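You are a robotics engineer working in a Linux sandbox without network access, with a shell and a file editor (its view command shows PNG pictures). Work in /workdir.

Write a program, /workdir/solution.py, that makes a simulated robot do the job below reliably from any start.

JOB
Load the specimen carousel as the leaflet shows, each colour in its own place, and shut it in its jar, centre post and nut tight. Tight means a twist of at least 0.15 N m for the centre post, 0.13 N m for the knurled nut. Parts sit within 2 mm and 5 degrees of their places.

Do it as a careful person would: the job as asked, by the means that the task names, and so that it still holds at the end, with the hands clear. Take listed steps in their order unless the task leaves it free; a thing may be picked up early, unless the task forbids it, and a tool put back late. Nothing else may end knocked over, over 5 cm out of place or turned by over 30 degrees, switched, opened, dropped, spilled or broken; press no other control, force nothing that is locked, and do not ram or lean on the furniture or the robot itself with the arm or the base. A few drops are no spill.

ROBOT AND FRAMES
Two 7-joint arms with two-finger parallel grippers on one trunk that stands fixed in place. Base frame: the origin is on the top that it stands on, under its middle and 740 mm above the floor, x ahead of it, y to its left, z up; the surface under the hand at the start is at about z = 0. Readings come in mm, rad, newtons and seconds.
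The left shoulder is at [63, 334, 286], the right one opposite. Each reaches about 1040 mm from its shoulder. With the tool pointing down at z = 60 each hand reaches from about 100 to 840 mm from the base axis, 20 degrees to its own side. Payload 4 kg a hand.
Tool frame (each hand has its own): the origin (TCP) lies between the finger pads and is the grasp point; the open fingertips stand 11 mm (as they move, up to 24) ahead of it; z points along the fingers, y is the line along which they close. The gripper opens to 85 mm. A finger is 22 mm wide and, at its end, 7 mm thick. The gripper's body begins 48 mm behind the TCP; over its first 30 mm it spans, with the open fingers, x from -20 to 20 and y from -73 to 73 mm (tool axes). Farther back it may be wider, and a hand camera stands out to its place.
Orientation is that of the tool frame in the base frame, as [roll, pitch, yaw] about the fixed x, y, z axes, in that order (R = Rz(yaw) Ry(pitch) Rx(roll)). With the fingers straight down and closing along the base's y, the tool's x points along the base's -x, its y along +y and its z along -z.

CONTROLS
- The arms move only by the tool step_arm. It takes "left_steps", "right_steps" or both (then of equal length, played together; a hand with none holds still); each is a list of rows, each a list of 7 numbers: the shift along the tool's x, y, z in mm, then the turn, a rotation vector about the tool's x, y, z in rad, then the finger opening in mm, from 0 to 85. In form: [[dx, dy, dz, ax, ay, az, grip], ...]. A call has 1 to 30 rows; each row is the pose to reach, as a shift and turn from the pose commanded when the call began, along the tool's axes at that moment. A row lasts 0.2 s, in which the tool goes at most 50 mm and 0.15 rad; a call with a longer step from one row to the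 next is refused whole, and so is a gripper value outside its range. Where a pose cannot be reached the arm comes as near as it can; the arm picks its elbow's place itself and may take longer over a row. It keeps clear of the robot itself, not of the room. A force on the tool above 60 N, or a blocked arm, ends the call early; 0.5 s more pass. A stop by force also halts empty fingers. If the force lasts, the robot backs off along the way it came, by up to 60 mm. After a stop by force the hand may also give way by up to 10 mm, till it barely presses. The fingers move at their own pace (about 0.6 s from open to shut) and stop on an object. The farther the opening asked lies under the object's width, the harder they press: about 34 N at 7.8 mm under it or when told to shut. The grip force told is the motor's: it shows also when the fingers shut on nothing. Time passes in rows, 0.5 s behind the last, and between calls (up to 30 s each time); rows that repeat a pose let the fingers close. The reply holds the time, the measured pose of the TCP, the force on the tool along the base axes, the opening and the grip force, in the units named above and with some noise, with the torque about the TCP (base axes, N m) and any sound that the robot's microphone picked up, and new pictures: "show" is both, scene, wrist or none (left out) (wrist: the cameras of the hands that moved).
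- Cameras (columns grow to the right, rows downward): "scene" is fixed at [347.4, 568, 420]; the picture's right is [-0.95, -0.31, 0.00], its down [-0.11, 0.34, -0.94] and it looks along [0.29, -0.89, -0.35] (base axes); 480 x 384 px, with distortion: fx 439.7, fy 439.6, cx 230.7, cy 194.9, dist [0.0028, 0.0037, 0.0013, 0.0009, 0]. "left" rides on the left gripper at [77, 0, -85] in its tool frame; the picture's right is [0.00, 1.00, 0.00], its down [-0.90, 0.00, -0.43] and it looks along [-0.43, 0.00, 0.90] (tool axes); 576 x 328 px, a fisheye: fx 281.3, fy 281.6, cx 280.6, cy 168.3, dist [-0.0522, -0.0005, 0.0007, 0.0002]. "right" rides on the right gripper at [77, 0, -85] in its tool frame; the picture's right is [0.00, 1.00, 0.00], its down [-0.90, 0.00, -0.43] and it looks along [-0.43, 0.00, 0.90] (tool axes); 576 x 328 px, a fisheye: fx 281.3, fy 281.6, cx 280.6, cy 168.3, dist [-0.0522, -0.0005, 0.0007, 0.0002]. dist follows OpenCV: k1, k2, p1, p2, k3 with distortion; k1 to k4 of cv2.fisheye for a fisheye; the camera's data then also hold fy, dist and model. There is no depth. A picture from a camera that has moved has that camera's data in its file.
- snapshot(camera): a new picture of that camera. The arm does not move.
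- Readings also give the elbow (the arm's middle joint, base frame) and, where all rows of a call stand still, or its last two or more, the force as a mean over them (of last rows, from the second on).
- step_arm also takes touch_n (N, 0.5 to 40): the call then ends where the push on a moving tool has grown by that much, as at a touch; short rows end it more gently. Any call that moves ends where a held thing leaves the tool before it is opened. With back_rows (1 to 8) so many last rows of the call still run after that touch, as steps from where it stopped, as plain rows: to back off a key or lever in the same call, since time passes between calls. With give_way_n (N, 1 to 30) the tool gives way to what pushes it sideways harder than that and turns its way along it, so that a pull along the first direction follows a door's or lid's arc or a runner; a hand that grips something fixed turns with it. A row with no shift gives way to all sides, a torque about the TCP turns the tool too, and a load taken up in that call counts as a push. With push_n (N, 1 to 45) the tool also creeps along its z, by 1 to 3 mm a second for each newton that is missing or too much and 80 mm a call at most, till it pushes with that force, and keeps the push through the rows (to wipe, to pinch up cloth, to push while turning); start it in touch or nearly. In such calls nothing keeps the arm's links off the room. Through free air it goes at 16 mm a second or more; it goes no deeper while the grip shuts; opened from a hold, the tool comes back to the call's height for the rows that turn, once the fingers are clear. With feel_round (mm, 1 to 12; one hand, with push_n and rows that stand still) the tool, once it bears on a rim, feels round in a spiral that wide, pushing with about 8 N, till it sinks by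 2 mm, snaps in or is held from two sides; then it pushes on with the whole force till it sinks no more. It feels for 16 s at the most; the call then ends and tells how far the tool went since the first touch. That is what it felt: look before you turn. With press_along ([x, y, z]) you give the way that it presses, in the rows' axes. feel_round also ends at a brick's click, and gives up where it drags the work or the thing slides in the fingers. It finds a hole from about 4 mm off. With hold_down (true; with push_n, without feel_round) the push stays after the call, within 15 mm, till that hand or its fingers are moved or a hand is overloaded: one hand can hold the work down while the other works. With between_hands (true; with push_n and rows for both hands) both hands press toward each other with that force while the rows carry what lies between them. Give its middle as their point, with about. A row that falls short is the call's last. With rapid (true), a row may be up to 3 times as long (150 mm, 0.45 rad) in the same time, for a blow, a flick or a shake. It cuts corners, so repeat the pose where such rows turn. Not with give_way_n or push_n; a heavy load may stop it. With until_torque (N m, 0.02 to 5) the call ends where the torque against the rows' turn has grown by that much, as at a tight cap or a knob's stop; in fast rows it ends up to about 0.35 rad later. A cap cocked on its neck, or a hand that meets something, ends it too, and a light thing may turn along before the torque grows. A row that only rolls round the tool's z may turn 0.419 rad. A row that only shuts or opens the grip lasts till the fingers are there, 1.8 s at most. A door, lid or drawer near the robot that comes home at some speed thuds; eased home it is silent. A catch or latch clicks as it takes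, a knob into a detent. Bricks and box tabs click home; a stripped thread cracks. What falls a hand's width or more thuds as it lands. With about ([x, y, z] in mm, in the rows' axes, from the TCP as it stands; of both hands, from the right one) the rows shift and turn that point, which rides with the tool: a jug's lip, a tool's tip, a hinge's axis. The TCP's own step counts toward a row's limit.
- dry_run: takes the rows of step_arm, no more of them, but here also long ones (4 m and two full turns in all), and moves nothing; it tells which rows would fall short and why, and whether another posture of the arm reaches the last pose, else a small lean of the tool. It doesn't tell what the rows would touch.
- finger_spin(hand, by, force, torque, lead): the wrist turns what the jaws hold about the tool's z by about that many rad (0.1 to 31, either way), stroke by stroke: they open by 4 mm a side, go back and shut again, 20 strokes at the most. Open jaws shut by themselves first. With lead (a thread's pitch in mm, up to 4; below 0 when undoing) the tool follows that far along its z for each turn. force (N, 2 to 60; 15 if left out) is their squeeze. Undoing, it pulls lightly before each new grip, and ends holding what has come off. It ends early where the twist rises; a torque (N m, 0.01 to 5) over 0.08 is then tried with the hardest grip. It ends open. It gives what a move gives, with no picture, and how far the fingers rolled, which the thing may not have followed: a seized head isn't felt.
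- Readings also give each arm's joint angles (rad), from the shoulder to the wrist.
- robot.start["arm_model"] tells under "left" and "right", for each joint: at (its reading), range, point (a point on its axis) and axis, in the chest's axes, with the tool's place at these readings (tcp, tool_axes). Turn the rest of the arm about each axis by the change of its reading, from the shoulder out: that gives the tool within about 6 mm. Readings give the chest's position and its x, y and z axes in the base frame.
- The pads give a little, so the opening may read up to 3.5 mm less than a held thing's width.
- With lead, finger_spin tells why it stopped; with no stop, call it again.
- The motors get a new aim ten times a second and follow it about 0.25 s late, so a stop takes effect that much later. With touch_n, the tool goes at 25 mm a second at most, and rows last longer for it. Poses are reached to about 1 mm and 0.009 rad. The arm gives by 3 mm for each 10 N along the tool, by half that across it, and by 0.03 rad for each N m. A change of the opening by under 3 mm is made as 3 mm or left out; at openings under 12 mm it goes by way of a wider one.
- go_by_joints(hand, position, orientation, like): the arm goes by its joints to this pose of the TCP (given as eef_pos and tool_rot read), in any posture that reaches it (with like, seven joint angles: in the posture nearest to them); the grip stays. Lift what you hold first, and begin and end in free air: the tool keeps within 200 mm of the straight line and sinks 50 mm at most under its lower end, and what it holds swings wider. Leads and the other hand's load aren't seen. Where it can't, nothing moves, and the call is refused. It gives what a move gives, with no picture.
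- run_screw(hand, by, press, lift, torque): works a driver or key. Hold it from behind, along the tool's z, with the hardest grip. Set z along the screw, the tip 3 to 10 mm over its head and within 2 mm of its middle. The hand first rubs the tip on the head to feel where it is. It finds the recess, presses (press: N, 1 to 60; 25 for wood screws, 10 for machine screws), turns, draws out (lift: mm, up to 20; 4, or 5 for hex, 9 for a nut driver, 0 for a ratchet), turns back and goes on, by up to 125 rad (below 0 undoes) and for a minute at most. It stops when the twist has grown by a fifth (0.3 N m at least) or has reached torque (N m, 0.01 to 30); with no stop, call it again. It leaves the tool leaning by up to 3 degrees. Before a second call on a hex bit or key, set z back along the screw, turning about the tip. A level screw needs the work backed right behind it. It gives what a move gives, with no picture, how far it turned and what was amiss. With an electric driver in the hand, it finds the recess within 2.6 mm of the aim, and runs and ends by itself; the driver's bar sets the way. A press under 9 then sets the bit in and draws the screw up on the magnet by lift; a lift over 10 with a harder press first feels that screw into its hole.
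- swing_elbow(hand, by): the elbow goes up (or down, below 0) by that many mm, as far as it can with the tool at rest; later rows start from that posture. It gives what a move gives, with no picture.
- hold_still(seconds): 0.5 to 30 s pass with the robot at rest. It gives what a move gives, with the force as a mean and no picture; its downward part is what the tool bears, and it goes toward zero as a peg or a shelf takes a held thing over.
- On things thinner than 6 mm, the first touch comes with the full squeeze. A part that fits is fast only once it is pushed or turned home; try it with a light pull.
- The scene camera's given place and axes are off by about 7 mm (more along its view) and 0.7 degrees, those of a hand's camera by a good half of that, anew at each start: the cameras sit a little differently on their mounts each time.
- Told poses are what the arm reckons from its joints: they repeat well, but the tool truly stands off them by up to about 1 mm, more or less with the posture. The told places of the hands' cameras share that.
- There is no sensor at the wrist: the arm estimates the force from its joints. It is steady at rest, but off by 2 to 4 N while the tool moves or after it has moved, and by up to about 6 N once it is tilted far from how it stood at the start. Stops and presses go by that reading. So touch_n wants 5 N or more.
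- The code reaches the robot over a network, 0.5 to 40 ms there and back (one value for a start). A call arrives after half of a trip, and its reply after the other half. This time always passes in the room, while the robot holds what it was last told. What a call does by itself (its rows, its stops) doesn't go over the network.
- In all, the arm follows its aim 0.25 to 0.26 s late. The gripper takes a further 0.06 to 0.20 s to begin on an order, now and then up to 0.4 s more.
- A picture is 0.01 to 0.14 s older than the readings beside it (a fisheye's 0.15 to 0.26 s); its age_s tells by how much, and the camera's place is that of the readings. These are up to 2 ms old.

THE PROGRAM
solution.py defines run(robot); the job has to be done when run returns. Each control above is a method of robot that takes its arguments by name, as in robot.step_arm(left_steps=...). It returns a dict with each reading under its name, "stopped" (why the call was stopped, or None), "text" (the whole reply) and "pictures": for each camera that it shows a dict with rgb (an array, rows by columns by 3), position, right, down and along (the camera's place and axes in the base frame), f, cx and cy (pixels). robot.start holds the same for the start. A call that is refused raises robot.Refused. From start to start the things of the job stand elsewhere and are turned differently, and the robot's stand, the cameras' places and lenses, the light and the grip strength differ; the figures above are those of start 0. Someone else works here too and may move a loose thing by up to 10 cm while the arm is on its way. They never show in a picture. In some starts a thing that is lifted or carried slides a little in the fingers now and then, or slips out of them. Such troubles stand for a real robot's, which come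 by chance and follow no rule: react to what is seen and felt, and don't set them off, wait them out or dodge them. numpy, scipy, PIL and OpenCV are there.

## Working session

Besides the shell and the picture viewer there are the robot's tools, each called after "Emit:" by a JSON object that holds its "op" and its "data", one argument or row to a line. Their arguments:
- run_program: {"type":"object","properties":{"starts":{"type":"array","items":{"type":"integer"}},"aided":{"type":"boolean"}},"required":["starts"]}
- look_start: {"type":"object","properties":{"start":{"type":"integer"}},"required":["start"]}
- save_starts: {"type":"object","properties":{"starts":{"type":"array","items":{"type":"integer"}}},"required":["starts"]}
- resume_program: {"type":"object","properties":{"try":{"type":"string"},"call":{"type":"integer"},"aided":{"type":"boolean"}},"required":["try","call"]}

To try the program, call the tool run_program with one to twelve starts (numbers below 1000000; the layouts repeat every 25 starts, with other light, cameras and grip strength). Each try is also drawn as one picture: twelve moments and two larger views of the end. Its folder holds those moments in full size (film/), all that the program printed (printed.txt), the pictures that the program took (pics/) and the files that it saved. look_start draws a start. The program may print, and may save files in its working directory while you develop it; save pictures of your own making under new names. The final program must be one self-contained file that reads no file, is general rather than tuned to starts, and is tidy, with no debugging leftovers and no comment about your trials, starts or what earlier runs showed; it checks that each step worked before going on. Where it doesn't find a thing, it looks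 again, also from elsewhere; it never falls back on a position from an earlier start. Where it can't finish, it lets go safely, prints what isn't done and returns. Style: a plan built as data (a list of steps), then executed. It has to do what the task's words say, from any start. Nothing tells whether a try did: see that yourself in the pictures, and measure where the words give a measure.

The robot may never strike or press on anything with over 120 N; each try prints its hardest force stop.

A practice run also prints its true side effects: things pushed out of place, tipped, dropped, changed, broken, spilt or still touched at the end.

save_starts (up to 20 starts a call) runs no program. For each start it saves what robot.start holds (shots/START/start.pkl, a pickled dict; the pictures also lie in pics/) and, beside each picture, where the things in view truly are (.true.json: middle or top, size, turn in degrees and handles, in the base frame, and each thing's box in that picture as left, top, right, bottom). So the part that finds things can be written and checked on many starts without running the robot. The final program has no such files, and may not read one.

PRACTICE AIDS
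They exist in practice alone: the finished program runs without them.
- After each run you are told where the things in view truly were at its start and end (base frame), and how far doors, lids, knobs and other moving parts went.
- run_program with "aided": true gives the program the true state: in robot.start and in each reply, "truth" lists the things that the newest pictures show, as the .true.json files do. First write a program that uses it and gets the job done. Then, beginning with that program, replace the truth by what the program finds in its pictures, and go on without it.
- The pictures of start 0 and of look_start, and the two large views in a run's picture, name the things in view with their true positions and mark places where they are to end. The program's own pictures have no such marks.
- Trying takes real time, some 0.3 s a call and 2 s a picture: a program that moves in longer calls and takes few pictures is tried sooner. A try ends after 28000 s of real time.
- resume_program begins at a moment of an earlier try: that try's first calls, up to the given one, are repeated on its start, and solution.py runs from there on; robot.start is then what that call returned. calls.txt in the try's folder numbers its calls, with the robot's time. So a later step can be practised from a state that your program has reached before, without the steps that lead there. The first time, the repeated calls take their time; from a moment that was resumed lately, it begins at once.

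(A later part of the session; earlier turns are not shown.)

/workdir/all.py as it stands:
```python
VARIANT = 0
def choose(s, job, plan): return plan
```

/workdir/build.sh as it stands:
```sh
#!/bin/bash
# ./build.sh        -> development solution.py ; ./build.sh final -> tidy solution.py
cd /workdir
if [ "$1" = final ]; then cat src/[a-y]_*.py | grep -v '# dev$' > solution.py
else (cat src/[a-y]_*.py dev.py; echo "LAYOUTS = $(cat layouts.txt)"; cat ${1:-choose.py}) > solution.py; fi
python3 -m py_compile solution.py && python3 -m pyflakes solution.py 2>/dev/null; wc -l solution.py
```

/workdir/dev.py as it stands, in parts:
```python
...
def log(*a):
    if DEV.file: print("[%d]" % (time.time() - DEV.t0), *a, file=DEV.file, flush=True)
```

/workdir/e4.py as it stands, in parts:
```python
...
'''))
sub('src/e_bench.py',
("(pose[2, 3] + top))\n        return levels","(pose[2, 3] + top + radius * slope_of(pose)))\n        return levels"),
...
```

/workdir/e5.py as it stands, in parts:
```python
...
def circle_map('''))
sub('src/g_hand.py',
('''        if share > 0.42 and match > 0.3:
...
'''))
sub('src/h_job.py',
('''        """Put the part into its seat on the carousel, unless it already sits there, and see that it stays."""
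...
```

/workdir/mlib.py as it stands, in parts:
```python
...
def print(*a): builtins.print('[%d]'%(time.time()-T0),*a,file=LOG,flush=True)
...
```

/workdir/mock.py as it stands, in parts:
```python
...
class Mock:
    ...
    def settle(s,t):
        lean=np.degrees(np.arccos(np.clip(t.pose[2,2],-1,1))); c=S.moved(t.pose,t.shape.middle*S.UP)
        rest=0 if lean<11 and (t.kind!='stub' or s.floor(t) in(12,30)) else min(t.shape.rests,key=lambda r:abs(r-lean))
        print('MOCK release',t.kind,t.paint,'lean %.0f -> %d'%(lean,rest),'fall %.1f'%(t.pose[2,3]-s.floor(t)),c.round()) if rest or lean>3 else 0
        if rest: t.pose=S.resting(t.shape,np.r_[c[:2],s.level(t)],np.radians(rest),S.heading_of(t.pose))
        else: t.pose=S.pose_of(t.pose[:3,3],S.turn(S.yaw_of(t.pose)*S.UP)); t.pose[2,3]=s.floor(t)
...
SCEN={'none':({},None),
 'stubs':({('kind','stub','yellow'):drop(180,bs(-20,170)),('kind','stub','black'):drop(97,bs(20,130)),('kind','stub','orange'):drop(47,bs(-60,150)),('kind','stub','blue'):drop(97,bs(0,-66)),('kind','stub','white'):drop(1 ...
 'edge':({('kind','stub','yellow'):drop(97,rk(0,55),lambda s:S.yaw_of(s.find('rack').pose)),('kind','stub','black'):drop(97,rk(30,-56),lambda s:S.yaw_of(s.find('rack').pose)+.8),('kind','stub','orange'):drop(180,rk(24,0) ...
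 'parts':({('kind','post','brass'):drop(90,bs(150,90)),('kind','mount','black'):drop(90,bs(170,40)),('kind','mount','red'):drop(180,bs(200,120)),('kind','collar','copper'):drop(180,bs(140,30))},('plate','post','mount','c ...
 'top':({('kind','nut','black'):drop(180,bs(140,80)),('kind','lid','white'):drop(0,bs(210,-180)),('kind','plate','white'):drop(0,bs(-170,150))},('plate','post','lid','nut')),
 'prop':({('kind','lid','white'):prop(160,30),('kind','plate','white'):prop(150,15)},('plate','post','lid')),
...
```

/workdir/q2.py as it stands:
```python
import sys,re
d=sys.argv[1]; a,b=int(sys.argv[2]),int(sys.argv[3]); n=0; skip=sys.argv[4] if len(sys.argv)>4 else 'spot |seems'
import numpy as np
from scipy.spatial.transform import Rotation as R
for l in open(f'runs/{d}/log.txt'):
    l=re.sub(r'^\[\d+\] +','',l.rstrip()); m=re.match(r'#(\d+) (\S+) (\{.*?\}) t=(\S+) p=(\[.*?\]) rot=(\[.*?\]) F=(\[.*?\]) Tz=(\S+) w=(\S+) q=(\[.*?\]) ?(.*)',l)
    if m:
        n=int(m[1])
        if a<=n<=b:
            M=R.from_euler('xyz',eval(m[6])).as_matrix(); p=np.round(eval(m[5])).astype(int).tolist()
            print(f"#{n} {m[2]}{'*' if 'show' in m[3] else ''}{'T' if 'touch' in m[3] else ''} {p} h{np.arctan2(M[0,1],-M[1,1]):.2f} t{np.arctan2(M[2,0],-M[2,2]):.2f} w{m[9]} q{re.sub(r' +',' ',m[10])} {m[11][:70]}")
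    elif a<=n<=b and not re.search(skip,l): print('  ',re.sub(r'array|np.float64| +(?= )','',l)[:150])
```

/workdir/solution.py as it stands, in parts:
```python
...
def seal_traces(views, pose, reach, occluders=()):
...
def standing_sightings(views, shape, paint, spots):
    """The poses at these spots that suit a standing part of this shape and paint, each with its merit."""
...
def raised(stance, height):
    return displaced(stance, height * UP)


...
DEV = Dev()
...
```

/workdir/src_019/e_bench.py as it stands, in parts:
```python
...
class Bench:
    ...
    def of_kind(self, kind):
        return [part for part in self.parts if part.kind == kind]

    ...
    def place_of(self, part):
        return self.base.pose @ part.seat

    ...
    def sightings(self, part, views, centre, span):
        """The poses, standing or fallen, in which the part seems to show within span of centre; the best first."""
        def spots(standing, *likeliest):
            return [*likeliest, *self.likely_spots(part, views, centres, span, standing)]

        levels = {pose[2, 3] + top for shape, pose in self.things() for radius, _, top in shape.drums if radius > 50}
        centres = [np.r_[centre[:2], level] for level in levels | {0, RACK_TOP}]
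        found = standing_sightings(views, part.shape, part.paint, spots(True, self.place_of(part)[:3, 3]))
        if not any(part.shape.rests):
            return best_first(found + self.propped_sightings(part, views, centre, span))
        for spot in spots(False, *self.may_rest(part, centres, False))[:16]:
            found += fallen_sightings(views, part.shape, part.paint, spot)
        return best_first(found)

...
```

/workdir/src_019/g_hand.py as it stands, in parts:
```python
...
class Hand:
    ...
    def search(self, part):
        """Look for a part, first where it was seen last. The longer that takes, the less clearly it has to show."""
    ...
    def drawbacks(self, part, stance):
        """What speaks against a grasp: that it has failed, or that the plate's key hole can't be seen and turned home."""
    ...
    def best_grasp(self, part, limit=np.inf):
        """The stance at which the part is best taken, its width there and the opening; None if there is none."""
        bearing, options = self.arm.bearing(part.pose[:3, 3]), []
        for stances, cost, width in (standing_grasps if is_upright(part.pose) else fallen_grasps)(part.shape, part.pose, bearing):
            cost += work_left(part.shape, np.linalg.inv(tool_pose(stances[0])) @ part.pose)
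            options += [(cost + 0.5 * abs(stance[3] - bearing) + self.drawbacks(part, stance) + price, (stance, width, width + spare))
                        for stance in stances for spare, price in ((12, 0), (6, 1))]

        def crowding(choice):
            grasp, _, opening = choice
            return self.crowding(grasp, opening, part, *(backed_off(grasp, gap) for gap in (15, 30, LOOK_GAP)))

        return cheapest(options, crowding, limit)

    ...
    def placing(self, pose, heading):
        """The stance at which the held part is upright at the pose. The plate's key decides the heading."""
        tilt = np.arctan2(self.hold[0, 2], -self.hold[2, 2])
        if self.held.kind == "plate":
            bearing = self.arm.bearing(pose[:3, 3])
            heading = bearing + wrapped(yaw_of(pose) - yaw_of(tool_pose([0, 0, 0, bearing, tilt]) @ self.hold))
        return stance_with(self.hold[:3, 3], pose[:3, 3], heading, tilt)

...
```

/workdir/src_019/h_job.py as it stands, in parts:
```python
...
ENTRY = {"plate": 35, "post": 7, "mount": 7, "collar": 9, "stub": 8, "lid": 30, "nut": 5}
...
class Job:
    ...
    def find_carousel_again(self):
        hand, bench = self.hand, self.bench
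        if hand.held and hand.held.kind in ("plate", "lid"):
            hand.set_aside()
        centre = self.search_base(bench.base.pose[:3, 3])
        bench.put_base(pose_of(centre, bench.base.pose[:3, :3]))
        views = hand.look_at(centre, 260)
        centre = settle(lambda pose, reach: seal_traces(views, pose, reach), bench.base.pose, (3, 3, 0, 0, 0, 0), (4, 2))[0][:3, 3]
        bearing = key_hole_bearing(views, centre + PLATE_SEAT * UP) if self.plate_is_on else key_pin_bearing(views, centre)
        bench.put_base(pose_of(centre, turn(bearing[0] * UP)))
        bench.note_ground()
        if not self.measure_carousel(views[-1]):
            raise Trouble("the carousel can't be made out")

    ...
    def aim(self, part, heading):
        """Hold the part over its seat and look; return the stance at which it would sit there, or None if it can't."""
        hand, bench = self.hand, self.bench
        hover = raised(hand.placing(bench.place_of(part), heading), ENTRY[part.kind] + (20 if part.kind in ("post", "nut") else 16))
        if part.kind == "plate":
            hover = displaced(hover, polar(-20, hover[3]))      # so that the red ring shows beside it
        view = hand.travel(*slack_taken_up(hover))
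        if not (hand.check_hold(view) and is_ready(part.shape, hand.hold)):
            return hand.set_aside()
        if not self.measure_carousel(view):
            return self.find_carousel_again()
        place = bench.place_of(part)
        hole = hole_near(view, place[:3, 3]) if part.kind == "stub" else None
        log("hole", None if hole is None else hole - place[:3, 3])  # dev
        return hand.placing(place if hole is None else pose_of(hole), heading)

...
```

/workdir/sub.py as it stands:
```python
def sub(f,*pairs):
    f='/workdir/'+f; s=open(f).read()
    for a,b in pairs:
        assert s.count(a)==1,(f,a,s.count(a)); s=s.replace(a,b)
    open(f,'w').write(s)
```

```bash
cd /workdir; cat > t28.py <<'E'
import glob,re,numpy as np
for f in sorted(glob.glob('runs/01[1-9]_*/log.txt')):
    L=open(f).read().split('\n'); calls=[]; drop=False
    for i,l in enumerate(L):
        if 'DROP' in l: drop=True
        m=re.search(r'#(\d+) (\S+) .*? t=(\S+) p=(\[.*?\]).* w=(\S+)/(\S+) q=\[.*?\] ?(.*)',l)
        if m: calls.append((int(m[1]),m[2],float(m[3]),np.array(eval(m[4])),float(m[5]),m[7]))
        if 'TROUBLE' in l and 'slipped' in l:
            if not drop:
                a,b=calls[-2],calls[-1]; print(f[5:-8],'#%d'%b[0],b[1],l.split('TROUBLE the ')[1][:18],'from',a[3].round(),'at',b[3].round(),'dt %.1f'%(b[2]-a[2]),re.sub(r' +',' ',b[5])[:50])
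            drop=False
E
python3 t28.py; python3 q2.py 019_start10 18 50 "spot |seems" | sed 's/ q\[.*\]//' | grep -v -E "^#[0-9]+ step\[[0-9]+\]\* .* w1[45]\.[0-9]/0" | cut -c1-110 | head -40
```

```text
011_start302 #15 step[17] plate slipped out  from [ 321. -126.   36.] at [ 333. -138.  114.] dt 1.3 stopped in row 5 (right hand): the held thing left
011_start308 #72 step[9] black mount's coll from [ 901. -408.   27.] at [ 784. -394.   50.] dt 2.1 stopped in row 7 (right hand): the held thing left
013_start413 #135 step[12] red stub slipped o from [ 572. -446.   80.] at [ 572. -447.   64.] dt 2.3 stopped in row 8 (right hand): the force on the to
013_start415 #175 step[22] lid slipped out of from [ 766. -537.   79.] at [ 677. -463.  138.] dt 2.0 stopped in row 8 (right hand): the held thing left
015_start10 #15 step[23] plate slipped out  from [ 312. -127.   36.] at [ 377. -182.   60.] dt 1.7 stopped in row 6 (right hand): the held thing left
015_start5 #62 step[17] black mount slippe from [ 730. -475.   53.] at [ 728. -470.   53.] dt 0.6 stopped in row 1 (right hand): the held thing left
016_start503 #57 step[7] red mount slipped  from [ 830. -316.   28.] at [ 781. -309.   48.] dt 1.4 stopped in row 5 (right hand): the held thing left
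016_start506 #73 step[20] black mount's coll from [ 760. -393.   26.] at [ 703. -371.   47.] dt 1.5 stopped in row 5 (right hand): the held thing left
016_start507 #72 step[11] black mount's coll from [ 903. -413.   28.] at [ 758. -379.   50.] dt 2.4 stopped in row 10 (right hand): the held thing lef
016_start507 #95 step[13] red mount's collar from [ 927. -478.   27.] at [ 866. -445.   48.] dt 1.5 stopped in row 5 (right hand): the held thing left
016_start509 #80 step[11] red mount's collar from [ 896. -361.   28.] at [ 845. -361.   49.] dt 1.4 stopped in row 4 (right hand): the held thing left
016_start510 #105 step[17] green mount's coll from [ 741. -406.   26.] at [ 701. -396.   74.] dt 1.5 stopped in row 5 (right hand): the held thing left
016_start510 #129 step[16] green mount's coll from [ 712. -299.   27.] at [ 711. -293.   54.] dt 1.6 stopped in row 5 (right hand): the held thing left
017_start519 #15 step[19] plate slipped out  from [ 380. -192.   36.] at [ 460. -279.   68.] dt 2.0 stopped in row 8 (right hand): the held thing left
017_start519 #84 step[17] black mount's coll from [ 754. -290.   25.] at [ 699. -306.   54.] dt 1.8 stopped in row 5 (right hand): the held thing left
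017_start520 #15 step[24] plate slipped out  from [ 319. -116.   37.] at [ 431. -241.   57.] dt 2.5 stopped in row 11 (right hand): the held thing lef
018_start14 #59 step[18] centre post slippe from [ 669. -221.   28.] at [ 672. -219.   49.] dt 1.5 stopped in row 5 (right hand): the held thing left
018_start19 #152 step[14] white stub slipped from [ 596. -540.   28.] at [ 592. -527.   51.] dt 7.3 stopped in row 13 (right hand): the held thing lef
018_start21 #235 step[16] green mount's coll from [ 738. -391.   25.] at [ 687. -389.   50.] dt 1.3 stopped in row 4 (right hand): the held thing left
019_start2 #80 step[15] red mount's collar from [ 769. -389.   26.] at [ 707. -379.   47.] dt 1.4 stopped in row 5 (right hand): the held thing left
019_start2 #447 step[24] green stub slipped from [488.  -2.  37.] at [ 566. -199.   66.] dt 3.2 stopped in row 13 (right hand): the held thing lef
#18 step[4]* [592, -344, 105] h0.16 t0.00 w30.7/0 
   left plate [0.09 0.63 0. ] share 0.91
   === STEP screw the centre post tight
   grasp centre post [ 746.16 -276.81 29.39 0.09 0. ] width 19.8 opening 31.8
#19 step[8]* [747, -277, 74] h0.09 t-0.00 w30.7/0 
   measure centre post shift [-0.82 0.17 0. ] share 0.87 paint 1.00
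#20 step[9]T [746, -277, 28] h0.09 t-0.00 w30.7/0 
#21 step[1] [746, -277, 30] h0.09 t-0.00 w19.7/24 
   DROP centre post row 1 of 15 [ 729.88 -283.14 49.39]
#22 step[15]* [715, -289, 51] h0.06 t0.00 w26.9/0 
   TROUBLE the centre post slipped out of the fingers
   === STEP screw the centre post tight
#23 step[2] [715, -289, 82] h0.06 t0.00 w0.0/19 
   close 0.79 [ 772. -251. -0.] -0.01
   grasp centre post [ 770.16 -252.34 27.99 0.77 0.1 ] width 19.8 opening 31.8
#28 step[9]* [766, -256, 72] h0.76 t0.10 w31.9/0 
   measure centre post shift [-0.2 -1.19 0. ] share 0.80 paint 1.00
#29 step[9]T [770, -254, 28] h0.73 t0.10 w31.9/0 
#30 step[1] [770, -254, 28] h0.73 t0.10 w19.9/23 
   aside centre post [ 740.65 -252.11 27.86 -1.63 0.1 ] rest 1.57
#31 step[20]* [740, -252, 50] h-1.62 t0.10 w19.9/24 
#32 step[10]T [742, -252, 28] h-1.63 t0.10 w19.9/24 
   lower centre post [ 0.85 -0.29 -0.26] comp [ 0.19 -0.15]
#33 step[1] [741, -252, 28] h-1.63 t0.10 w28.8/0 
#34 step[4]* [741, -252, 68] h-1.63 t0.10 w28.8/0 
   close 0.85 [ 739. -255. -0.] -0.00
   grasp centre post [ 738.29 -267.63 28.03 -1.59 -0.52] width 19.8 opening 31.8
#39 step[13] [733, -277, 98] h-1.36 t-0.39 w31.7/0 
#40 swin[0] [733, -277, 99] h-1.36 t-0.38 w31.7/0 right hand out of reach, approached as far as the arm can: r
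#41 step[4]* [738, -290, 67] h-1.59 t-0.52 w31.7/0 
   measure centre post shift [ 0.56 -1.76 0. ] share 0.77 paint 1.00
#42 step[9]T [737, -269, 27] h-1.65 t-0.54 w31.7/0 
#43 step[1] [737, -269, 28] h-1.65 t-0.54 w19.9/24 
   aside centre post [ 729.34 -239.22 23.18 -0.93 1.05] rest 0.00
#44 step[16]* [729, -239, 46] h-0.92 t1.05 w19.9/24 
#45 step[10]T [730, -240, 25] h-0.93 t1.05 w19.7/23 stopped in row 10 (right hand): the force on the tool chan
   lower centre post [ 0.26 -0.38 1.62] comp [ 0.11 -0.24]
#46 step[1] [730, -240, 25] h-0.93 t1.05 w29.3/0 
#47 step[4]* [730, -240, 70] h-0.93 t1.05 w29.3/0 
   grasp centre post [ 740.77 -254.52 29.39 0.12 0. ] width 19.8 opening 31.8
```

```bash
cd /workdir; python3 q2.py 019_start10 48 64 "spot |seems" | sed 's/ q\[.*\]//' | cut -c1-125 | head -40; grep -E "#5[0-9] " runs/019_start10/log.txt | grep -o -E "#5[0-9]|F=\[[^]]*\]" | paste - - | tr '\n' ' '
```

```text
#48 step[14]* [741, -255, 74] h0.12 t0.00 w31.9/0 
   measure centre post shift [-0.15 0.77 0. ] share 0.90 paint 1.00
#49 step[9]T [740, -254, 29] h0.12 t0.00 w31.9/0 
#50 step[1] [740, -254, 29] h0.12 t0.00 w19.7/24 
   DROP centre post row 11 of 15 [ 590.29 -341.65 109.14]
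#51 step[15]* [590, -344, 104] h-0.02 t0.00 w26.4/0 
   TROUBLE the centre post slipped out of the fingers
   === STEP screw the centre post tight
#52 step[2] [590, -344, 134] h-0.02 t0.00 w5.5/23 
#53 step[7]* [557, -407, 134] h-0.00 t0.45 w14.9/0 
#54 step[7]* [557, -281, 134] h-0.01 t0.44 w14.9/0 
#55 step[7]* [557, -408, 143] h0.00 t0.45 w14.9/0 
#56 step[7]* [557, -279, 143] h0.00 t0.45 w14.9/0 
   close 0.64 [ 591. -343. 44.] 1.00
   grasp centre post [ 590.57 -342.64 73.42 -0.01 0. ] width 19.8 opening 31.8
#57 step[7]* [591, -343, 118] h-0.01 t-0.00 w31.9/0 
   measure centre post shift [-2.45 -1.51 0. ] share 0.54 paint 1.00
#58 step[10]T [588, -344, 73] h-0.01 t-0.00 w31.9/0 
#59 step[1] [588, -344, 73] h-0.01 t-0.00 w19.7/24 
#60 step[7]* [591, -344, 100] h-0.02 t-0.00 w19.7/24 
   hold centre post [ 0.08 0. 29.06] shift [-0.48 -0.58 0. ] 0.61 free [ 2.08 -0.62 -4.83] [ 0. -1.56 0. ] 0.92
   carousel [ 591.33 -343.97 0.06] 40.3 shift [0.83 0.18 0.02] share 0.20
#61 step[7]* [557, -345, 164] h-0.01 t0.44 w19.7/24 
#62 step[8]* [552, -409, 144] h0.00 t0.45 w19.7/24 
#63 step[10]* [552, -279, 145] h0.00 t0.45 w19.7/24 
   carousel [ 585.25 -343.11 0.42] 40.6 shift [-0.54 0.18 0.42] share 0.84
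#64 step[11]* [582, -344, 95] h-0.01 t0.02 w19.7/24 
   hold centre post [ 2.16 -0.62 24.23] shift [ 0.07 -0.04 0. ] 0.91 free [ 0.26 -0.04 -0.36] [ 0. -0.26 0. ] 0.92
   carousel [ 585.44 -343.19 0.27] 40.4 shift [ 0.19 -0.07 -0.15] share 1.00
   hole None
#50	F=[-0.3, 0.3, 1.4] #51	F=[0.7, 0.8, 1.0] #52	F=[-0.1, 0.5, -0.9] #53	F=[0.7, 0.1, 0.2] #54	F=[1.0, -1.4, 0.0] #55	F=[0.7, -0.8, -1.1] #56	F=[0.5, 0.1, -1.5] #57	F=[0.4, 0.2, 0.0] #58	F=[0.0, -0.7, 0.5] #59	F=[-0.3, -2.4, 0.9] 
```

```bash
cd /workdir; python3 - <<'E'
from sub import sub
sub('src/e_bench.py',
('''        found = standing_sightings(views, part.shape, part.paint, spots(True, self.place_of(part)[:3, 3]))
''','''        free_seats = [self.place_of(other)[:3, 3] for other in self.of_kind(part.kind) if not other.seated]
        found = standing_sightings(views, part.shape, part.paint, spots(True, *free_seats))
'''))
E
./build.sh final; cat > lint.py <<'E'
import ast,re,collections
src=open('solution.py').read(); T=ast.parse(src)
words=collections.Counter(re.findall(r'[A-Za-z_]\w*',src))
names=set()
for n in ast.walk(T):
    if isinstance(n,(ast.FunctionDef,ast.ClassDef)): names.add(n.name)
    if isinstance(n,ast.Name) and isinstance(n.ctx,ast.Store): names.add(n.id)
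    if isinstance(n,ast.Attribute) and isinstance(n.ctx,ast.Store): names.add(n.attr)
    if isinstance(n,ast.alias): names.add(n.asname or n.name)
print('once only:',sorted(n for n in names if words[n]<2))
for f in ast.walk(T):
    if isinstance(f,ast.FunctionDef):
        st={n.id for n in ast.walk(f) if isinstance(n,ast.Name) and isinstance(n.ctx,ast.Store)}|{a.arg for a in f.args.args}
        ld={n.id for n in ast.walk(f) if isinstance(n,ast.Name) and isinstance(n.ctx,ast.Load)}
        if st-ld-{'_','self'}: print(f.name,'unused',st-ld-{'_','self'})
import builtins
G=names|{a.arg for f in ast.walk(T) if isinstance(f,(ast.FunctionDef,ast.Lambda)) for a in f.args.args+f.args.kwonlyargs+[x for x in (f.args.vararg,f.args.kwarg) if x]}|set(dir(builtins))|{h.name for h in ast.walk(T) if isinstance(h,ast.ExceptHandler)}
print('undefined:',{n.id for n in ast.walk(T) if isinstance(n,ast.Name)}-G)
print('long lines:',[(i+1,len(l)) for i,l in enumerate(src.split('\n')) if len(l)>130])
print([l for l in src.split('\n') if re.search(r'\blog\(|DEV|open\(|pickle|truth|print\(',l)])
E
python3 lint.py
```

```text
1810 solution.py
once only: []
undefined: set()
long lines: [(1385, 134), (1642, 131), (1654, 132)]
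['        shows = in_the_open(view, moved(pose, points), occluders)', 'def in_the_open(view, points, occluders):', '            shows = in_the_open(view, moved(pose, points), occluders)', '            print(f"{step.title}: {trouble}")', '    print("Not done: " + "; ".join(step.title for step in plan) if plan else "The carousel is loaded and shut in its jar.")']
```

```bash
cd /workdir; sed -n '1385p;1642p;1654p' solution.py; python3 - <<'E'
from sub import sub
sub('src/g_hand.py',
('''            options += [(cost + 0.5 * abs(stance[3] - bearing) + self.drawbacks(part, stance) + price, (stance, width, width + spare))
                        for stance in stances for spare, price in ((12, 0), (6, 1))]
''','''            for stance in stances:
                price = cost + 0.5 * abs(stance[3] - bearing) + self.drawbacks(part, stance)
                options += [(price, (stance, width, width + 12)), (price + 1, (stance, width, width + 6))]
'''))
sub('src/h_job.py',
('''        hover = raised(hand.placing(bench.place_of(part), heading), ENTRY[part.kind] + (20 if part.kind in ("post", "nut") else 16))
''','''        height = ENTRY[part.kind] + (20 if part.kind in ("post", "nut") else 16)
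        hover = raised(hand.placing(bench.place_of(part), heading), height)
'''),
('''        centre = settle(lambda pose, reach: seal_traces(views, pose, reach), bench.base.pose, (3, 3, 0, 0, 0, 0), (4, 2))[0][:3, 3]
''','''        centre = settle(lambda at, reach: seal_traces(views, at, reach), bench.base.pose, (3, 3, 0, 0, 0, 0), (4, 2))[0][:3, 3]
'''))
E
./build.sh final; python3 lint.py | head -4; (OMP_NUM_THREADS=1 timeout 550 python3 -u mock.py 7 moves 2>&1 | tail -4 | cut -c1-250) & (OMP_NUM_THREADS=1 timeout 550 python3 -u mock.py 9 stubs 2>&1 | tail -4 | cut -c1-250) ; wait; head -c 600 mock.py; cmp <(cat src/[a-y]_*.py | grep -v '# dev$') solution.py && echo final-in-place
```

```text
            options += [(cost + 0.5 * abs(stance[3] - bearing) + self.drawbacks(part, stance) + price, (stance, width, width + spare))
        centre = settle(lambda pose, reach: seal_traces(views, pose, reach), bench.base.pose, (3, 3, 0, 0, 0, 0), (4, 2))[0][:3, 3]
        hover = raised(hand.placing(bench.place_of(part), heading), ENTRY[part.kind] + (20 if part.kind in ("post", "nut") else 16))
1812 solution.py
once only: []
undefined: set()
long lines: []
['        shows = in_the_open(view, moved(pose, points), occluders)', 'def in_the_open(view, points, occluders):', '            shows = in_the_open(view, moved(pose, points), occluders)', '            print(f"{step.title}: {trouble}")', '    print("Not done: " + "; ".join(step.title for step in plan) if plan else "The carousel is loaded and shut in its jar.")']
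The carousel is loaded and shut in its jar.
swings 7 room 18 calls 362 time 1071
plate 0.0; centre post 0.1; black mount 0.1; red mount 0.1; green mount 0.1; black mount's collar 0.0; red mount's collar 0.0; green mount's collar 0.0; yellow stub 1.2; black stub 1.5; orange stub 1.3; blue stub 1.4; white stub 1.7; red stub 1.4; te
real 271
MOCK hand hits lid white call 589
MOCK hand hits lid white call 589
MOCK hand hits lid white call 589
MOCK hand hits lid white call 589
import sys,pickle,json,importlib.util,os,time,cv2,numpy as np
os.makedirs('/tmp/mock',exist_ok=True)
spec=importlib.util.spec_from_file_location('solution','/workdir/solution.py'); S=importlib.util.module_from_spec(spec); sys.modules['solution']=S; spec.loader.exec_module(S)
from scipy.spatial.transform import Rotation as Rot
import ik
COL=dict(yellow=(220,190,40),orange=(215,110,35),red=(200,50,45),pink=(215,140,160),purple=(130,60,160),blue=(55,70,170),teal=(50,175,170),green=(60,150,62),white=(215,212,210),black=(40,40,40),brass=(170,135,50),copper=(200,120,65))
def truth(s):
    T={}
    ffinal-in-place
```

```bash
cd /workdir; ./build.sh all.py; OMP_NUM_THREADS=1 timeout 560 python3 -u mock.py 9 stubs > /tmp/m9.txt 2>&1; uniq -c /tmp/m9.txt | cut -c1-140 | head -50; ls /tmp/mock/stubs
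```

```text
1883 solution.py
      1 MOCK drop stub yellow 180 [ 518. -160.    0.]
      1 put the yellow stub in its place: the yellow stub slipped out of the fingers
      1 MOCK release stub yellow lean 102 -> 97 fall 0.0 [ 518. -160.    9.]
      1 MOCK release stub yellow lean 46 -> 47 fall -0.0 [ 516. -159.    8.]
      1 MOCK drop stub black 97 [ 558. -200.    0.]
      1 put the black stub in its place: the black stub slipped out of the fingers
      1 MOCK release stub black lean 46 -> 47 fall -0.0 [ 556. -200.    8.]
      1 MOCK drop stub orange 47 [ 478. -180.    0.]
      1 put the orange stub in its place: the orange stub slipped out of the fingers
      1 MOCK release stub orange lean 47 -> 47 fall 0.0 [ 478. -180.    8.]
      1 MOCK drop stub blue 97 [ 538. -396.   30.]
      1 put the blue stub in its place: the blue stub slipped out of the fingers
      1 MOCK release stub blue lean 46 -> 47 fall 0.0 [ 628. -450.    8.]
      1 MOCK drop stub white 180 [ 538. -224.    0.]
      1 put the white stub in its place: the white stub slipped out of the fingers
      1 MOCK release stub white lean 102 -> 97 fall 0.0 [ 508. -210.    9.]
      1 MOCK release stub white lean 49 -> 47 fall 0.0 [ 508. -210.    8.]
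      1 The carousel is loaded and shut in its jar.
      1 swings 10 room 72 calls 232 time 464
      1 plate 0.0; centre post 202.2; black mount 238.6; red mount 242.3; green mount 335.4; black mount's collar 185.5; red mount's collar 
      1 real 166
004.jpg
005.jpg
006.jpg
007.jpg
008.jpg
009.jpg
010.jpg
011.jpg
012.jpg
015.jpg
018.jpg
019.jpg
022.jpg
024.jpg
025.jpg
026.jpg
027.jpg
028.jpg
029.jpg
030.jpg
031.jpg
032.jpg
033.jpg
034.jpg
035.jpg
036.jpg
037.jpg
038.jpg
039.jpg
040.jpg
041.jpg
042.jpg
043.jpg
044.jpg
045.jpg
046.jpg
047.jpg
048.jpg
049.jpg
050.jpg
051.jpg
052.jpg
053.jpg
054.jpg
055.jpg
056.jpg
057.jpg
058.jpg
059.jpg
060.jpg
061.jpg
062.jpg
063.jpg
064.jpg
065.jpg
066.jpg
067.jpg
068.jpg
069.jpg
070.jpg
071.jpg
072.jpg
073.jpg
074.jpg
075.jpg
076.jpg
077.jpg
078.jpg
079.jpg
080.jpg
081.jpg
082.jpg
083.jpg
084.jpg
085.jpg
086.jpg
087.jpg
088.jpg
089.jpg
090.jpg
091.jpg
092.jpg
093.jpg
094.jpg
095.jpg
096.jpg
097.jpg
098.jpg
099.jpg
100.jpg
101.jpg
102.jpg
103.jpg
104.jpg
105.jpg
106.jpg
107.jpg
108.jpg
109.jpg
110.jpg
111.jpg
112.jpg
113.jpg
114.jpg
115.jpg
116.jpg
117.jpg
118.jpg
119.jpg
120.jpg
121.jpg
122.jpg
123.jpg
124.jpg
125.jpg
126.jpg
127.jpg
128.jpg
129.jpg
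130.jpg
131.jpg
132.jpg
133.jpg
134.jpg
135.jpg
136.jpg
137.jpg
138.jpg
139.jpg
140.jpg
141.jpg
142.jpg
143.jpg
144.jpg
145.jpg
146.jpg
147.jpg
148.jpg
149.jpg
150.jpg
151.jpg
152.jpg
153.jpg
154.jpg
155.jpg
156.jpg
157.jpg
158.jpg
159.jpg
160.jpg
161.jpg
162.jpg
163.jpg
164.jpg
165.jpg
166.jpg
167.jpg
168.jpg
169.jpg
170.jpg
171.jpg
172.jpg
173.jpg
174.jpg
175.jpg
176.jpg
177.jpg
178.jpg
179.jpg
180.jpg
181.jpg
182.jpg
183.jpg
184.jpg
185.jpg
186.jpg
187.jpg
188.jpg
189.jpg
190.jpg
191.jpg
192.jpg
193.jpg
194.jpg
195.jpg
196.jpg
197.jpg
198.jpg
199.jpg
200.jpg
201.jpg
202.jpg
203.jpg
204.jpg
205.jpg
206.jpg
207.jpg
208.jpg
209.jpg
210.jpg
211.jpg
212.jpg
213.jpg
214.jpg
215.jpg
216.jpg
217.jpg
218.jpg
219.jpg
220.jpg
221.jpg
222.jpg
223.jpg
224.jpg
225.jpg
226.jpg
227.jpg
228.jpg
229.jpg
230.jpg
231.jpg
232.jpg
233.jpg
234.jpg
235.jpg
236.jpg
237.jpg
238.jpg
239.jpg
240.jpg
241.jpg
242.jpg
243.jpg
244.jpg
245.jpg
246.jpg
247.jpg
248.jpg
249.jpg
250.jpg
251.jpg
252.jpg
253.jpg
254.jpg
255.jpg
256.jpg
257.jpg
258.jpg
259.jpg
260.jpg
261.jpg
262.jpg
263.jpg
264.jpg
265.jpg
266.jpg
267.jpg
268.jpg
269.jpg
270.jpg
271.jpg
272.jpg
273.jpg
274.jpg
276.jpg
277.jpg
278.jpg
279.jpg
280.jpg
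281.jpg
282.jpg
283.jpg
284.jpg
285.jpg
286.jpg
287.jpg
288.jpg
289.jpg
290.jpg
291.jpg
292.jpg
293.jpg
294.jpg
295.jpg
296.jpg
298.jpg
299.jpg
300.jpg
301.jpg
302.jpg
303.jpg
304.jpg
305.jpg
306.jpg
307.jpg
308.jpg
309.jpg
310.jpg
311.jpg
312.jpg
313.jpg
314.jpg
315.jpg
316.jpg
318.jpg
319.jpg
321.jpg
322.jpg
323.jpg
324.jpg
325.jpg
326.jpg
329.jpg
330.jpg
332.jpg
333.jpg
334.jpg
335.jpg
336.jpg
337.jpg
340.jpg
343.jpg
344.jpg
345.jpg
346.jpg
347.jpg
348.jpg
350.jpg
351.jpg
354.jpg
355.jpg
356.jpg
357.jpg
358.jpg
359.jpg
360.jpg
361.jpg
362.jpg
365.jpg
366.jpg
367.jpg
368.jpg
369.jpg
370.jpg
373.jpg
376.jpg
378.jpg
379.jpg
380.jpg
381.jpg
382.jpg
385.jpg
388.jpg
389.jpg
390.jpg
391.jpg
392.jpg
393.jpg
396.jpg
399.jpg
400.jpg
401.jpg
402.jpg
403.jpg
404.jpg
407.jpg
410.jpg
411.jpg
412.jpg
413.jpg
414.jpg
415.jpg
418.jpg
421.jpg
422.jpg
423.jpg
424.jpg
425.jpg
426.jpg
429.jpg
432.jpg
433.jpg
434.jpg
435.jpg
436.jpg
437.jpg
440.jpg
443.jpg
444.jpg
445.jpg
446.jpg
447.jpg
448.jpg
451.jpg
454.jpg
455.jpg
456.jpg
457.jpg
458.jpg
459.jpg
462.jpg
465.jpg
467.jpg
468.jpg
469.jpg
470.jpg
471.jpg
474.jpg
477.jpg
478.jpg
479.jpg
480.jpg
481.jpg
482.jpg
485.jpg
488.jpg
489.jpg
490.jpg
491.jpg
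492.jpg
493.jpg
496.jpg
499.jpg
500.jpg
501.jpg
502.jpg
503.jpg
504.jpg
507.jpg
510.jpg
511.jpg
512.jpg
513.jpg
514.jpg
515.jpg
518.jpg
521.jpg
522.jpg
523.jpg
524.jpg
525.jpg
526.jpg
529.jpg
532.jpg
533.jpg
534.jpg
535.jpg
536.jpg
537.jpg
540.jpg
543.jpg
544.jpg
545.jpg
546.jpg
547.jpg
548.jpg
551.jpg
554.jpg
556.jpg
557.jpg
558.jpg
559.jpg
560.jpg
563.jpg
566.jpg
567.jpg
568.jpg
569.jpg
570.jpg
571.jpg
574.jpg
577.jpg
578.jpg
579.jpg
580.jpg
581.jpg
582.jpg
585.jpg
588.jpg
589.jpg
590.jpg
591.jpg
592.jpg
593.jpg
596.jpg
599.jpg
600.jpg
601.jpg
602.jpg
603.jpg
604.jpg
607.jpg
610.jpg
611.jpg
612.jpg
613.jpg
614.jpg
615.jpg
618.jpg
621.jpg
622.jpg
623.jpg
624.jpg
625.jpg
626.jpg
629.jpg
632.jpg
633.jpg
634.jpg
635.jpg
636.jpg
637.jpg
640.jpg
643.jpg
645.jpg
646.jpg
647.jpg
648.jpg
649.jpg
652.jpg
655.jpg
656.jpg
657.jpg
658.jpg
659.jpg
660.jpg
663.jpg
666.jpg
667.jpg
668.jpg
669.jpg
670.jpg
671.jpg
674.jpg
677.jpg
678.jpg
679.jpg
680.jpg
681.jpg
682.jpg
685.jpg
688.jpg
689.jpg
690.jpg
691.jpg
692.jpg
693.jpg
696.jpg
699.jpg
700.jpg
701.jpg
702.jpg
703.jpg
704.jpg
707.jpg
710.jpg
711.jpg
712.jpg
713.jpg
714.jpg
715.jpg
718.jpg
721.jpg
722.jpg
723.jpg
724.jpg
725.jpg
726.jpg
729.jpg
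732.jpg
733.jpg
log.txt
meta.pkl
```

```bash
cd /workdir; tail -32 mock.py | cut -c1-260; grep -n "hand hits" mock.py | cut -c1-300
```

```text
        print()
def drop(lean,where=None,heading=None):
    def f(s,t):
        spot=np.r_[(where(s) if where else t.pose[:3,3]+s.rng.normal(size=3)*30)[:2],0]; t.pose=S.pose_of(spot); spot[2]=s.level(t)
        t.pose=S.resting(t.shape,spot,np.radians(lean),s.rng.uniform(0,7) if heading is None else heading(s)); s.held=None; print('MOCK drop',t.kind,t.paint,lean,spot.round())
    return f
def prop(d,h):
    def f(s,t):
        b=s.find('base').pose[:3,3]; u=S.unit((b-t.pose[:3,3])*(1,1,0)); R=t.shape.radius; lean=np.arctan(h/(d-(95 if h<20 else 75)+R)); s.held=None
        t.pose=S.pose_of(b-d*u+R*np.sin(lean)*S.UP,S.turn(lean*np.cross(u,S.UP))@t.pose[:3,:3]); print('MOCK prop',t.kind,t.pose[:3,3].round(),'%.2f'%lean)
    return f
def shove(kind,paint,shift,angle=0):
    def f(s):
        t=s.find(kind,paint); M=S.pose_of(t.pose[:3,3]+np.r_[shift,0],S.turn(angle*S.UP))@S.pose_of(-t.pose[:3,3])
        for o in s.things:
            if o is t or (o is not s.held and o.pose[2,3]>5 and t.shape.radial(S.moved(np.linalg.inv(t.pose),o.pose[:3,3]))<t.shape.drums[0][0] and kind in('rack','base') and o.kind!=kind): o._new=M@o.pose
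        for o in s.things: o.pose=o.__dict__.pop('_new',o.pose)
        print('MOCK shove',kind,shift)
    return f
rk=lambda x,y:(lambda s:S.moved(s.find('rack').pose,[x,y,0])); bs=lambda x,y:(lambda s:s.find('base').pose[:3,3]+(x,y,0))
SCEN={'none':({},None),
 'stubs':({('kind','stub','yellow'):drop(180,bs(-20,170)),('kind','stub','black'):drop(97,bs(20,130)),('kind','stub','orange'):drop(47,bs(-60,150)),('kind','stub','blue'):drop(97,bs(0,-66)),('kind','stub','white'):drop(180,bs(0,106))},('plate','stub')),
 'edge':({('kind','stub','yellow'):drop(97,rk(0,55),lambda s:S.yaw_of(s.find('rack').pose)),('kind','stub','black'):drop(97,rk(30,-56),lambda s:S.yaw_of(s.find('rack').pose)+.8),('kind','stub','orange'):drop(180,rk(24,0)),('kind','stub','blue'):drop(47,rk(-72,
 'parts':({('kind','post','brass'):drop(90,bs(150,90)),('kind','mount','black'):drop(90,bs(170,40)),('kind','mount','red'):drop(180,bs(200,120)),('kind','collar','copper'):drop(180,bs(140,30))},('plate','post','mount','collar')),
 'top':({('kind','nut','black'):drop(180,bs(140,80)),('kind','lid','white'):drop(0,bs(210,-180)),('kind','plate','white'):drop(0,bs(-170,150))},('plate','post','lid','nut')),
 'prop':({('kind','lid','white'):prop(160,30),('kind','plate','white'):prop(150,15)},('plate','post','lid')),
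 'moves':({17:shove('base',None,(70,50),.4),42:shove('rack',None,(40,60),.3)},('plate','stub')),
}
if __name__=='__main__':
    name=sys.argv[2] if len(sys.argv)>2 else 'none'; D='/tmp/mock/'+name; os.makedirs(D,exist_ok=True); os.chdir(D); ev,kinds=SCEN[name]
    if kinds: S.choose=lambda s,job,plan:[st for st in plan if not st.arguments or st.arguments[0].kind in kinds]
    m=Mock(int(sys.argv[1]),ev); t0=time.time(); S.run(m); m.report(); print('real %.0f'%(time.time()-t0))
129:                    if S.gap_to(t.shape,t.pose,pts)<-.5: print('MOCK hand hits',t.kind,t.paint,'call',s.n+1)
```

```bash
cd /workdir; python3 - <<'E'
from sub import sub
sub('mock.py',("if __name__=='__main__':","SCEN['full']=(SCEN['stubs'][0],None)\nif __name__=='__main__':"))
E
OMP_NUM_THREADS=1 timeout 500 python3 -u mock.py 9 full > /tmp/m9.txt 2>&1; uniq -c /tmp/m9.txt | cut -c1-130 | tail -22
```

```text
      1 MOCK drop stub yellow 180 [ 518. -160.    0.]
      1 put the yellow stub in its place: the yellow stub slipped out of the fingers
      1 MOCK release stub yellow lean 102 -> 97 fall 0.0 [ 518. -160.    9.]
      1 MOCK release stub yellow lean 46 -> 47 fall 0.0 [ 516. -158.    8.]
      1 MOCK drop stub black 97 [ 558. -200.    0.]
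      1 put the black stub in its place: the black stub slipped out of the fingers
      1 MOCK release stub black lean 49 -> 47 fall 0.0 [ 560. -198.    8.]
      1 MOCK hand hits post brass call 176
      1 MOCK drop stub orange 47 [ 478. -180.    0.]
      1 put the orange stub in its place: the orange stub slipped out of the fingers
      1 MOCK release stub orange lean 47 -> 47 fall 0.0 [ 478. -180.    8.]
      1 MOCK drop stub blue 97 [ 538. -396.   30.]
      1 put the blue stub in its place: the blue stub slipped out of the fingers
      1 MOCK release stub blue lean 46 -> 47 fall 0.0 [ 658. -420.    8.]
      1 MOCK drop stub white 180 [ 538. -224.    0.]
      1 put the white stub in its place: the white stub slipped out of the fingers
      1 MOCK release stub white lean 102 -> 97 fall 0.0 [ 508. -210.    9.]
      1 MOCK release stub white lean 49 -> 47 fall 0.0 [ 508. -210.    8.]
      1 The carousel is loaded and shut in its jar.
      1 swings 7 room 18 calls 362 time 1071
      1 plate 0.0; centre post 0.1; black mount 0.1; red mount 0.1; green mount 0.1; black mount's collar 0.0; red mount's collar 
      1 real 248
```

```bash
cd /workdir; python3 - <<'E'
from sub import sub
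sub('mock.py',("if __name__=='__main__':","SCEN['fullmoves']=(SCEN['moves'][0],None)\nif __name__=='__main__':"))
E
grep -E -A14 "#172 " /tmp/mock/full/log.txt | sed -E 's/F=.*w=/w=/; s/ q=\[.*//' | cut -c1-170; sed -n 118,131p mock.py | cut -c1-220; OMP_NUM_THREADS=1 timeout 420 python3 -u mock.py 7 fullmoves > /tmp/m7.txt 2>&1; uniq -c /tmp/m7.txt | cut -c1-130 | head -30
```

```text
[89]   #172 step[7] {'show': 'wrist'} t=468.3 p=[527.3, -138.5, 137.2] rot=[3.142, -0.445, -0.0] w=15.0/0
[99] seems black stub 0.77 [ 559.58 -198.61   -0.04] 0.68
[99]   #173 step[7] {'show': 'wrist'} t=470.2 p=[527.1, -244.4, 73.5] rot=[3.142, -0.365, 0.0] w=15.0/0
[99]   #174 step[6] {'show': 'wrist'} t=471.9 p=[536.0, -157.5, 70.6] rot=[3.142, -0.425, -0.0] w=15.0/0
[103] close 0.89 [ 560. -198.   -0.] 0.68
[103] grasp black stub [ 556.46 -211.18   28.23    1.31    0.84] width 18.0 opening 30.0
[104]   #175 step[15] {'show': 'wrist'} t=475.4 p=[547.9, -243.5, 58.3] rot=[3.142, -0.838, 1.314] w=30.0/0
[104] measure black stub shift [ 0.18 -0.01  0.  ] share 0.79 paint 1.00
[104]   #176 step[10] {'touch_n': 8} t=477.9 p=[556.0, -211.2, 28.1] rot=[3.142, -0.844, 1.275] w=30.0/0
[104]   #177 step[1] {} t=478.6 p=[556.0, -211.2, 28.1] rot=[3.142, -0.844, 1.275] w=18.1/0
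[104]   #178 step[12] {'show': 'wrist'} t=481.5 p=[506.5, -266.0, 79.5] rot=[3.142, -0.011, 1.706] w=18.1/0
[104] hold black stub [-5.96 -0.   25.46] shift [-0.04  0.14  0.  ] 0.97 free [-1.66  0.13  1.81] [-0.  -2.1 -0. ] 0.97
[104] carousel [ 538.04 -329.98    0.08] 45.9 shift [-0.03 -0.02  0.12] share 0.97
[104] hole [ 0.32 -1.4   0.  ]
[104]   #179 step[12] {'touch_n': 9} t=484.0 p=[506.6, -267.3, 55.4] rot=[3.142, -0.011, 1.706] w=18.1/0
                    s.tool[side][2,3]+=under; s.held.pose[2,3]+=under; return s.reply("the commanded pose now lies on the row's line",show)
                f=s.events.get(('lift',s.lifts))
                f=f or s.events.get(('kind',s.held.kind,s.held.paint)) 
                if f and s.since==6:
                    s.events.pop(('kind',s.held.kind,s.held.paint),0)
                    t=s.held; f(s,t)
                    if not s.held: s.w=0; return s.reply('the held thing left the tool',show)
            s.jaw(r[6]); pts=S.moved(s.tool[side],S.hand_points(round(s.w)))
            if s.held: pts2=S.moved(s.held.pose,S.part_points(s.held.shape))
            for t in s.things:
                if t is not s.held and np.linalg.norm((t.pose-s.tool[side])[:3,3])<220:
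                    if S.gap_to(t.shape,t.pose,pts)<-.5: print('MOCK hand hits',t.kind,t.paint,'call',s.n+1)
                    if s.held and np.linalg.norm((before-s.tool[side])[:2,3])>6 and S.gap_to(t.shape,t.pose,pts2)<-.5 and s.held.kind!='lid': print('MOCK',s.held.kind,'hits',t.kind,'call',s.n+1)
        return s.reply(None,show)
      1 MOCK shove base (70, 50)
      1 MOCK shove rack (40, 60)
      3 put the black mount in its place: the black mount didn't go in
      2 screw the knurled nut tight: there is no room to take the knurled nut
      2 MOCK hand hits lid white call 299
      6 MOCK hand hits lid white call 307
      6 MOCK hand hits lid white call 308
      1 MOCK hand hits lid white call 309
      1 screw the knurled nut tight: there is no room to take the knurled nut
      3 MOCK hand hits lid white call 320
      2 MOCK hand hits lid white call 321
      6 MOCK hand hits lid white call 334
      6 MOCK hand hits lid white call 335
      7 MOCK hand hits lid white call 336
      6 MOCK hand hits lid white call 337
      6 MOCK hand hits lid white call 338
      6 MOCK hand hits lid white call 339
      2 MOCK hand hits lid white call 346
      6 MOCK hand hits lid white call 347
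      1 screw the knurled nut tight: there is no room to take the knurled nut
      3 MOCK hand hits lid white call 353
      2 MOCK hand hits lid white call 354
      6 MOCK hand hits lid white call 365
      6 MOCK hand hits lid white call 366
      7 MOCK hand hits lid white call 367
      6 MOCK hand hits lid white call 368
      2 MOCK hand hits lid white call 375
      6 MOCK hand hits lid white call 376
      1 screw the knurled nut tight: there is no room to take the knurled nut
      3 MOCK hand hits lid white call 382
```

```bash
cd /workdir; f=/tmp/mock/fullmoves/log.txt; sed -E 's/ rot=\[[^,]*, / r[/; s/F=.*w=/w=/; s/ q=\[.*//; s/\{.*\} t=[0-9.]* //' $f > /tmp/l.txt; grep -E "spot (knurled|black mount |centre)|calibrated" /tmp/l.txt | cut -c1-110; awk '/STEP put the black mount in/{f=1} f' /tmp/l.txt | head -14 | cut -c1-120; echo ...; awk '/STEP screw the knurled/{f=1} f' /tmp/l.txt | grep -v seems | head -40 | cut -c1-110
```

```text
[1] calibrated [ 520.   -319.98    0.  ] 1.0 [ 77.25   0.51 -85.55] [139. 139. 139.]
[9] spot centre post 0.96 [ 725. -280.    0.]
[11] spot black mount 0.96 [ 844. -312.    0.]
[13] spot knurled nut 0.94 [ 650. -200.    0.]
[22] === STEP put the black mount in its place
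[22] grasp black mount [ 842.06 -312.06   27.63    0.03    0.26] width 25.0 opening 37.0
[22]   #35 step[11] p=[830.4, -312.4, 71.1] r[-0.262, 0.029] w=37.0/0
[22] measure black mount shift [-0.02 -0.02  0.  ] share 0.98 paint 1.00
[22]   #36 step[9] p=[842.1, -312.1, 27.6] r[-0.262, 0.029] w=37.0/0
[22]   #37 step[1] p=[842.1, -312.1, 27.6] r[-0.262, 0.029] w=24.5/0
[22] aside black mount [ 738.18 -359.94   27.6    -0.04    0.26] rest 0.00
[22]   #38 step[9] p=[738.2, -359.9, 49.6] r[-0.262, -0.037] w=24.5/0
[22]   #39 step[10] p=[738.2, -360.0, 27.6] r[-0.262, -0.037] w=24.5/0
[22] lower black mount [ 0.02 -0.06 -0.  ] comp [-0.02 -0.03]
[22]   #40 step[1] p=[738.2, -360.0, 27.6] r[-0.262, -0.037] w=33.0/0
[22]   #41 step[4] p=[738.2, -360.0, 72.6] r[-0.262, -0.037] w=33.0/0
[22] grasp black mount [ 740.08 -360.07   32.6    -0.04    0.  ] width 25.0 opening 37.0
[22]   #42 step[5] p=[740.1, -360.1, 77.7] r[0.0, -0.037] w=37.0/0
...
[42] === STEP screw the knurled nut tight
[59] TROUBLE there is no room to take the knurled nut
[59] === STEP screw the knurled nut tight
[59]   #223 step[2] p=[588.8, -270.1, 170.3] r[-0.157, 0.122] w=36.1/0
[59]   #224 step[6] p=[617.1, -262.0, 139.5] r[-0.445, -0.0] w=15.0/0
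[59]   #225 step[7] p=[617.1, -137.0, 139.5] r[-0.445, 0.0] w=15.0/0
[65]   #226 step[6] p=[569.5, -107.9, 80.8] r[-0.445, 0.0] w=15.0/0
[65]   #227 step[6] p=[569.5, -12.3, 80.8] r[-0.445, 0.0] w=15.0/0
[66] close 0.25 [597. -59.  12.] 0.02
[66]   #228 step[5] p=[614.3, -60.7, 80.8] r[-0.445, -0.0] w=15.0/0
[66]   #229 step[6] p=[614.3, 34.9, 80.8] r[-0.445, 0.0] w=15.0/0
[67] close 0.27 [649. -17.  12.] -0.03
[67]   #230 step[10] p=[547.1, -182.0, 139.5] r[-0.445, -0.0] w=15.0/0
[68]   #231 step[7] p=[547.1, -57.0, 139.5] r[-0.445, 0.0] w=15.0/0
[72]   #232 step[8] p=[612.1, -240.2, 110.1] r[-0.445, 0.0] w=15.0/0
[72]   #233 step[6] p=[612.1, -143.0, 110.1] r[-0.445, 0.0] w=15.0/0
[73] close 0.40 [ 648. -197.   15.] -0.01
[73]   #234 step[10] p=[426.2, 30.2, 80.8] r[-0.445, 0.0] w=15.0/0
[73]   #235 step[6] p=[426.2, 125.9, 80.8] r[-0.445, 0.0] w=15.0/0
[74] close 0.22 [454.  77.  12.] 0.02
[74]   #236 step[15] p=[727.1, -182.0, 139.5] r[-0.445, 0.0] w=15.0/0
[74]   #237 step[7] p=[727.1, -57.0, 139.5] r[-0.445, 0.0] w=15.0/0
[78]   #238 step[8] p=[597.8, -46.1, 80.8] r[-0.445, 0.0] w=15.0/0
[78]   #239 step[6] p=[597.8, 49.6, 80.8] r[-0.445, 0.0] w=15.0/0
[79] close 0.17 [644.  -2.  12.] 0.01
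[80]   #240 step[11] p=[647.4, -256.5, 106.9] r[-0.445, 0.0] w=15.0/0
[80]   #241 step[6] p=[647.4, -166.8, 106.9] r[-0.445, 0.0] w=15.0/0
[81] close 0.45 [ 653. -203.   15.] 0.02
[81]   #242 step[10] p=[547.1, -422.0, 139.5] r[-0.445, 0.0] w=15.0/0
[81]   #243 step[7] p=[547.1, -297.0, 139.5] r[-0.445, 0.0] w=15.0/0
[86]   #244 step[5] p=[505.9, -352.5, 137.0] r[-0.445, 0.0] w=15.0/0
[86]   #245 step[7] p=[505.9, -228.8, 137.0] r[-0.445, 0.0] w=15.0/0
[87] close 0.06 [ 527. -308.   68.] -0.01
[98] TROUBLE there is no room to take the knurled nut
[98] === STEP screw the knurled nut tight
[98]   #246 step[2] p=[505.9, -228.8, 167.0] r[-0.445, -0.0] w=15.0/0
[98]   #247 step[6] p=[614.9, -269.9, 139.5] r[-0.445, 0.0] w=15.0/0
[98]   #248 step[7] p=[614.9, -144.9, 139.5] r[-0.445, -0.0] w=15.0/0
[102]   #249 step[6] p=[569.3, -108.9, 80.9] r[-0.445, 0.0] w=15.0/0
[102]   #250 step[6] p=[569.3, -13.2, 80.9] r[-0.445, 0.0] w=15.0/0
```

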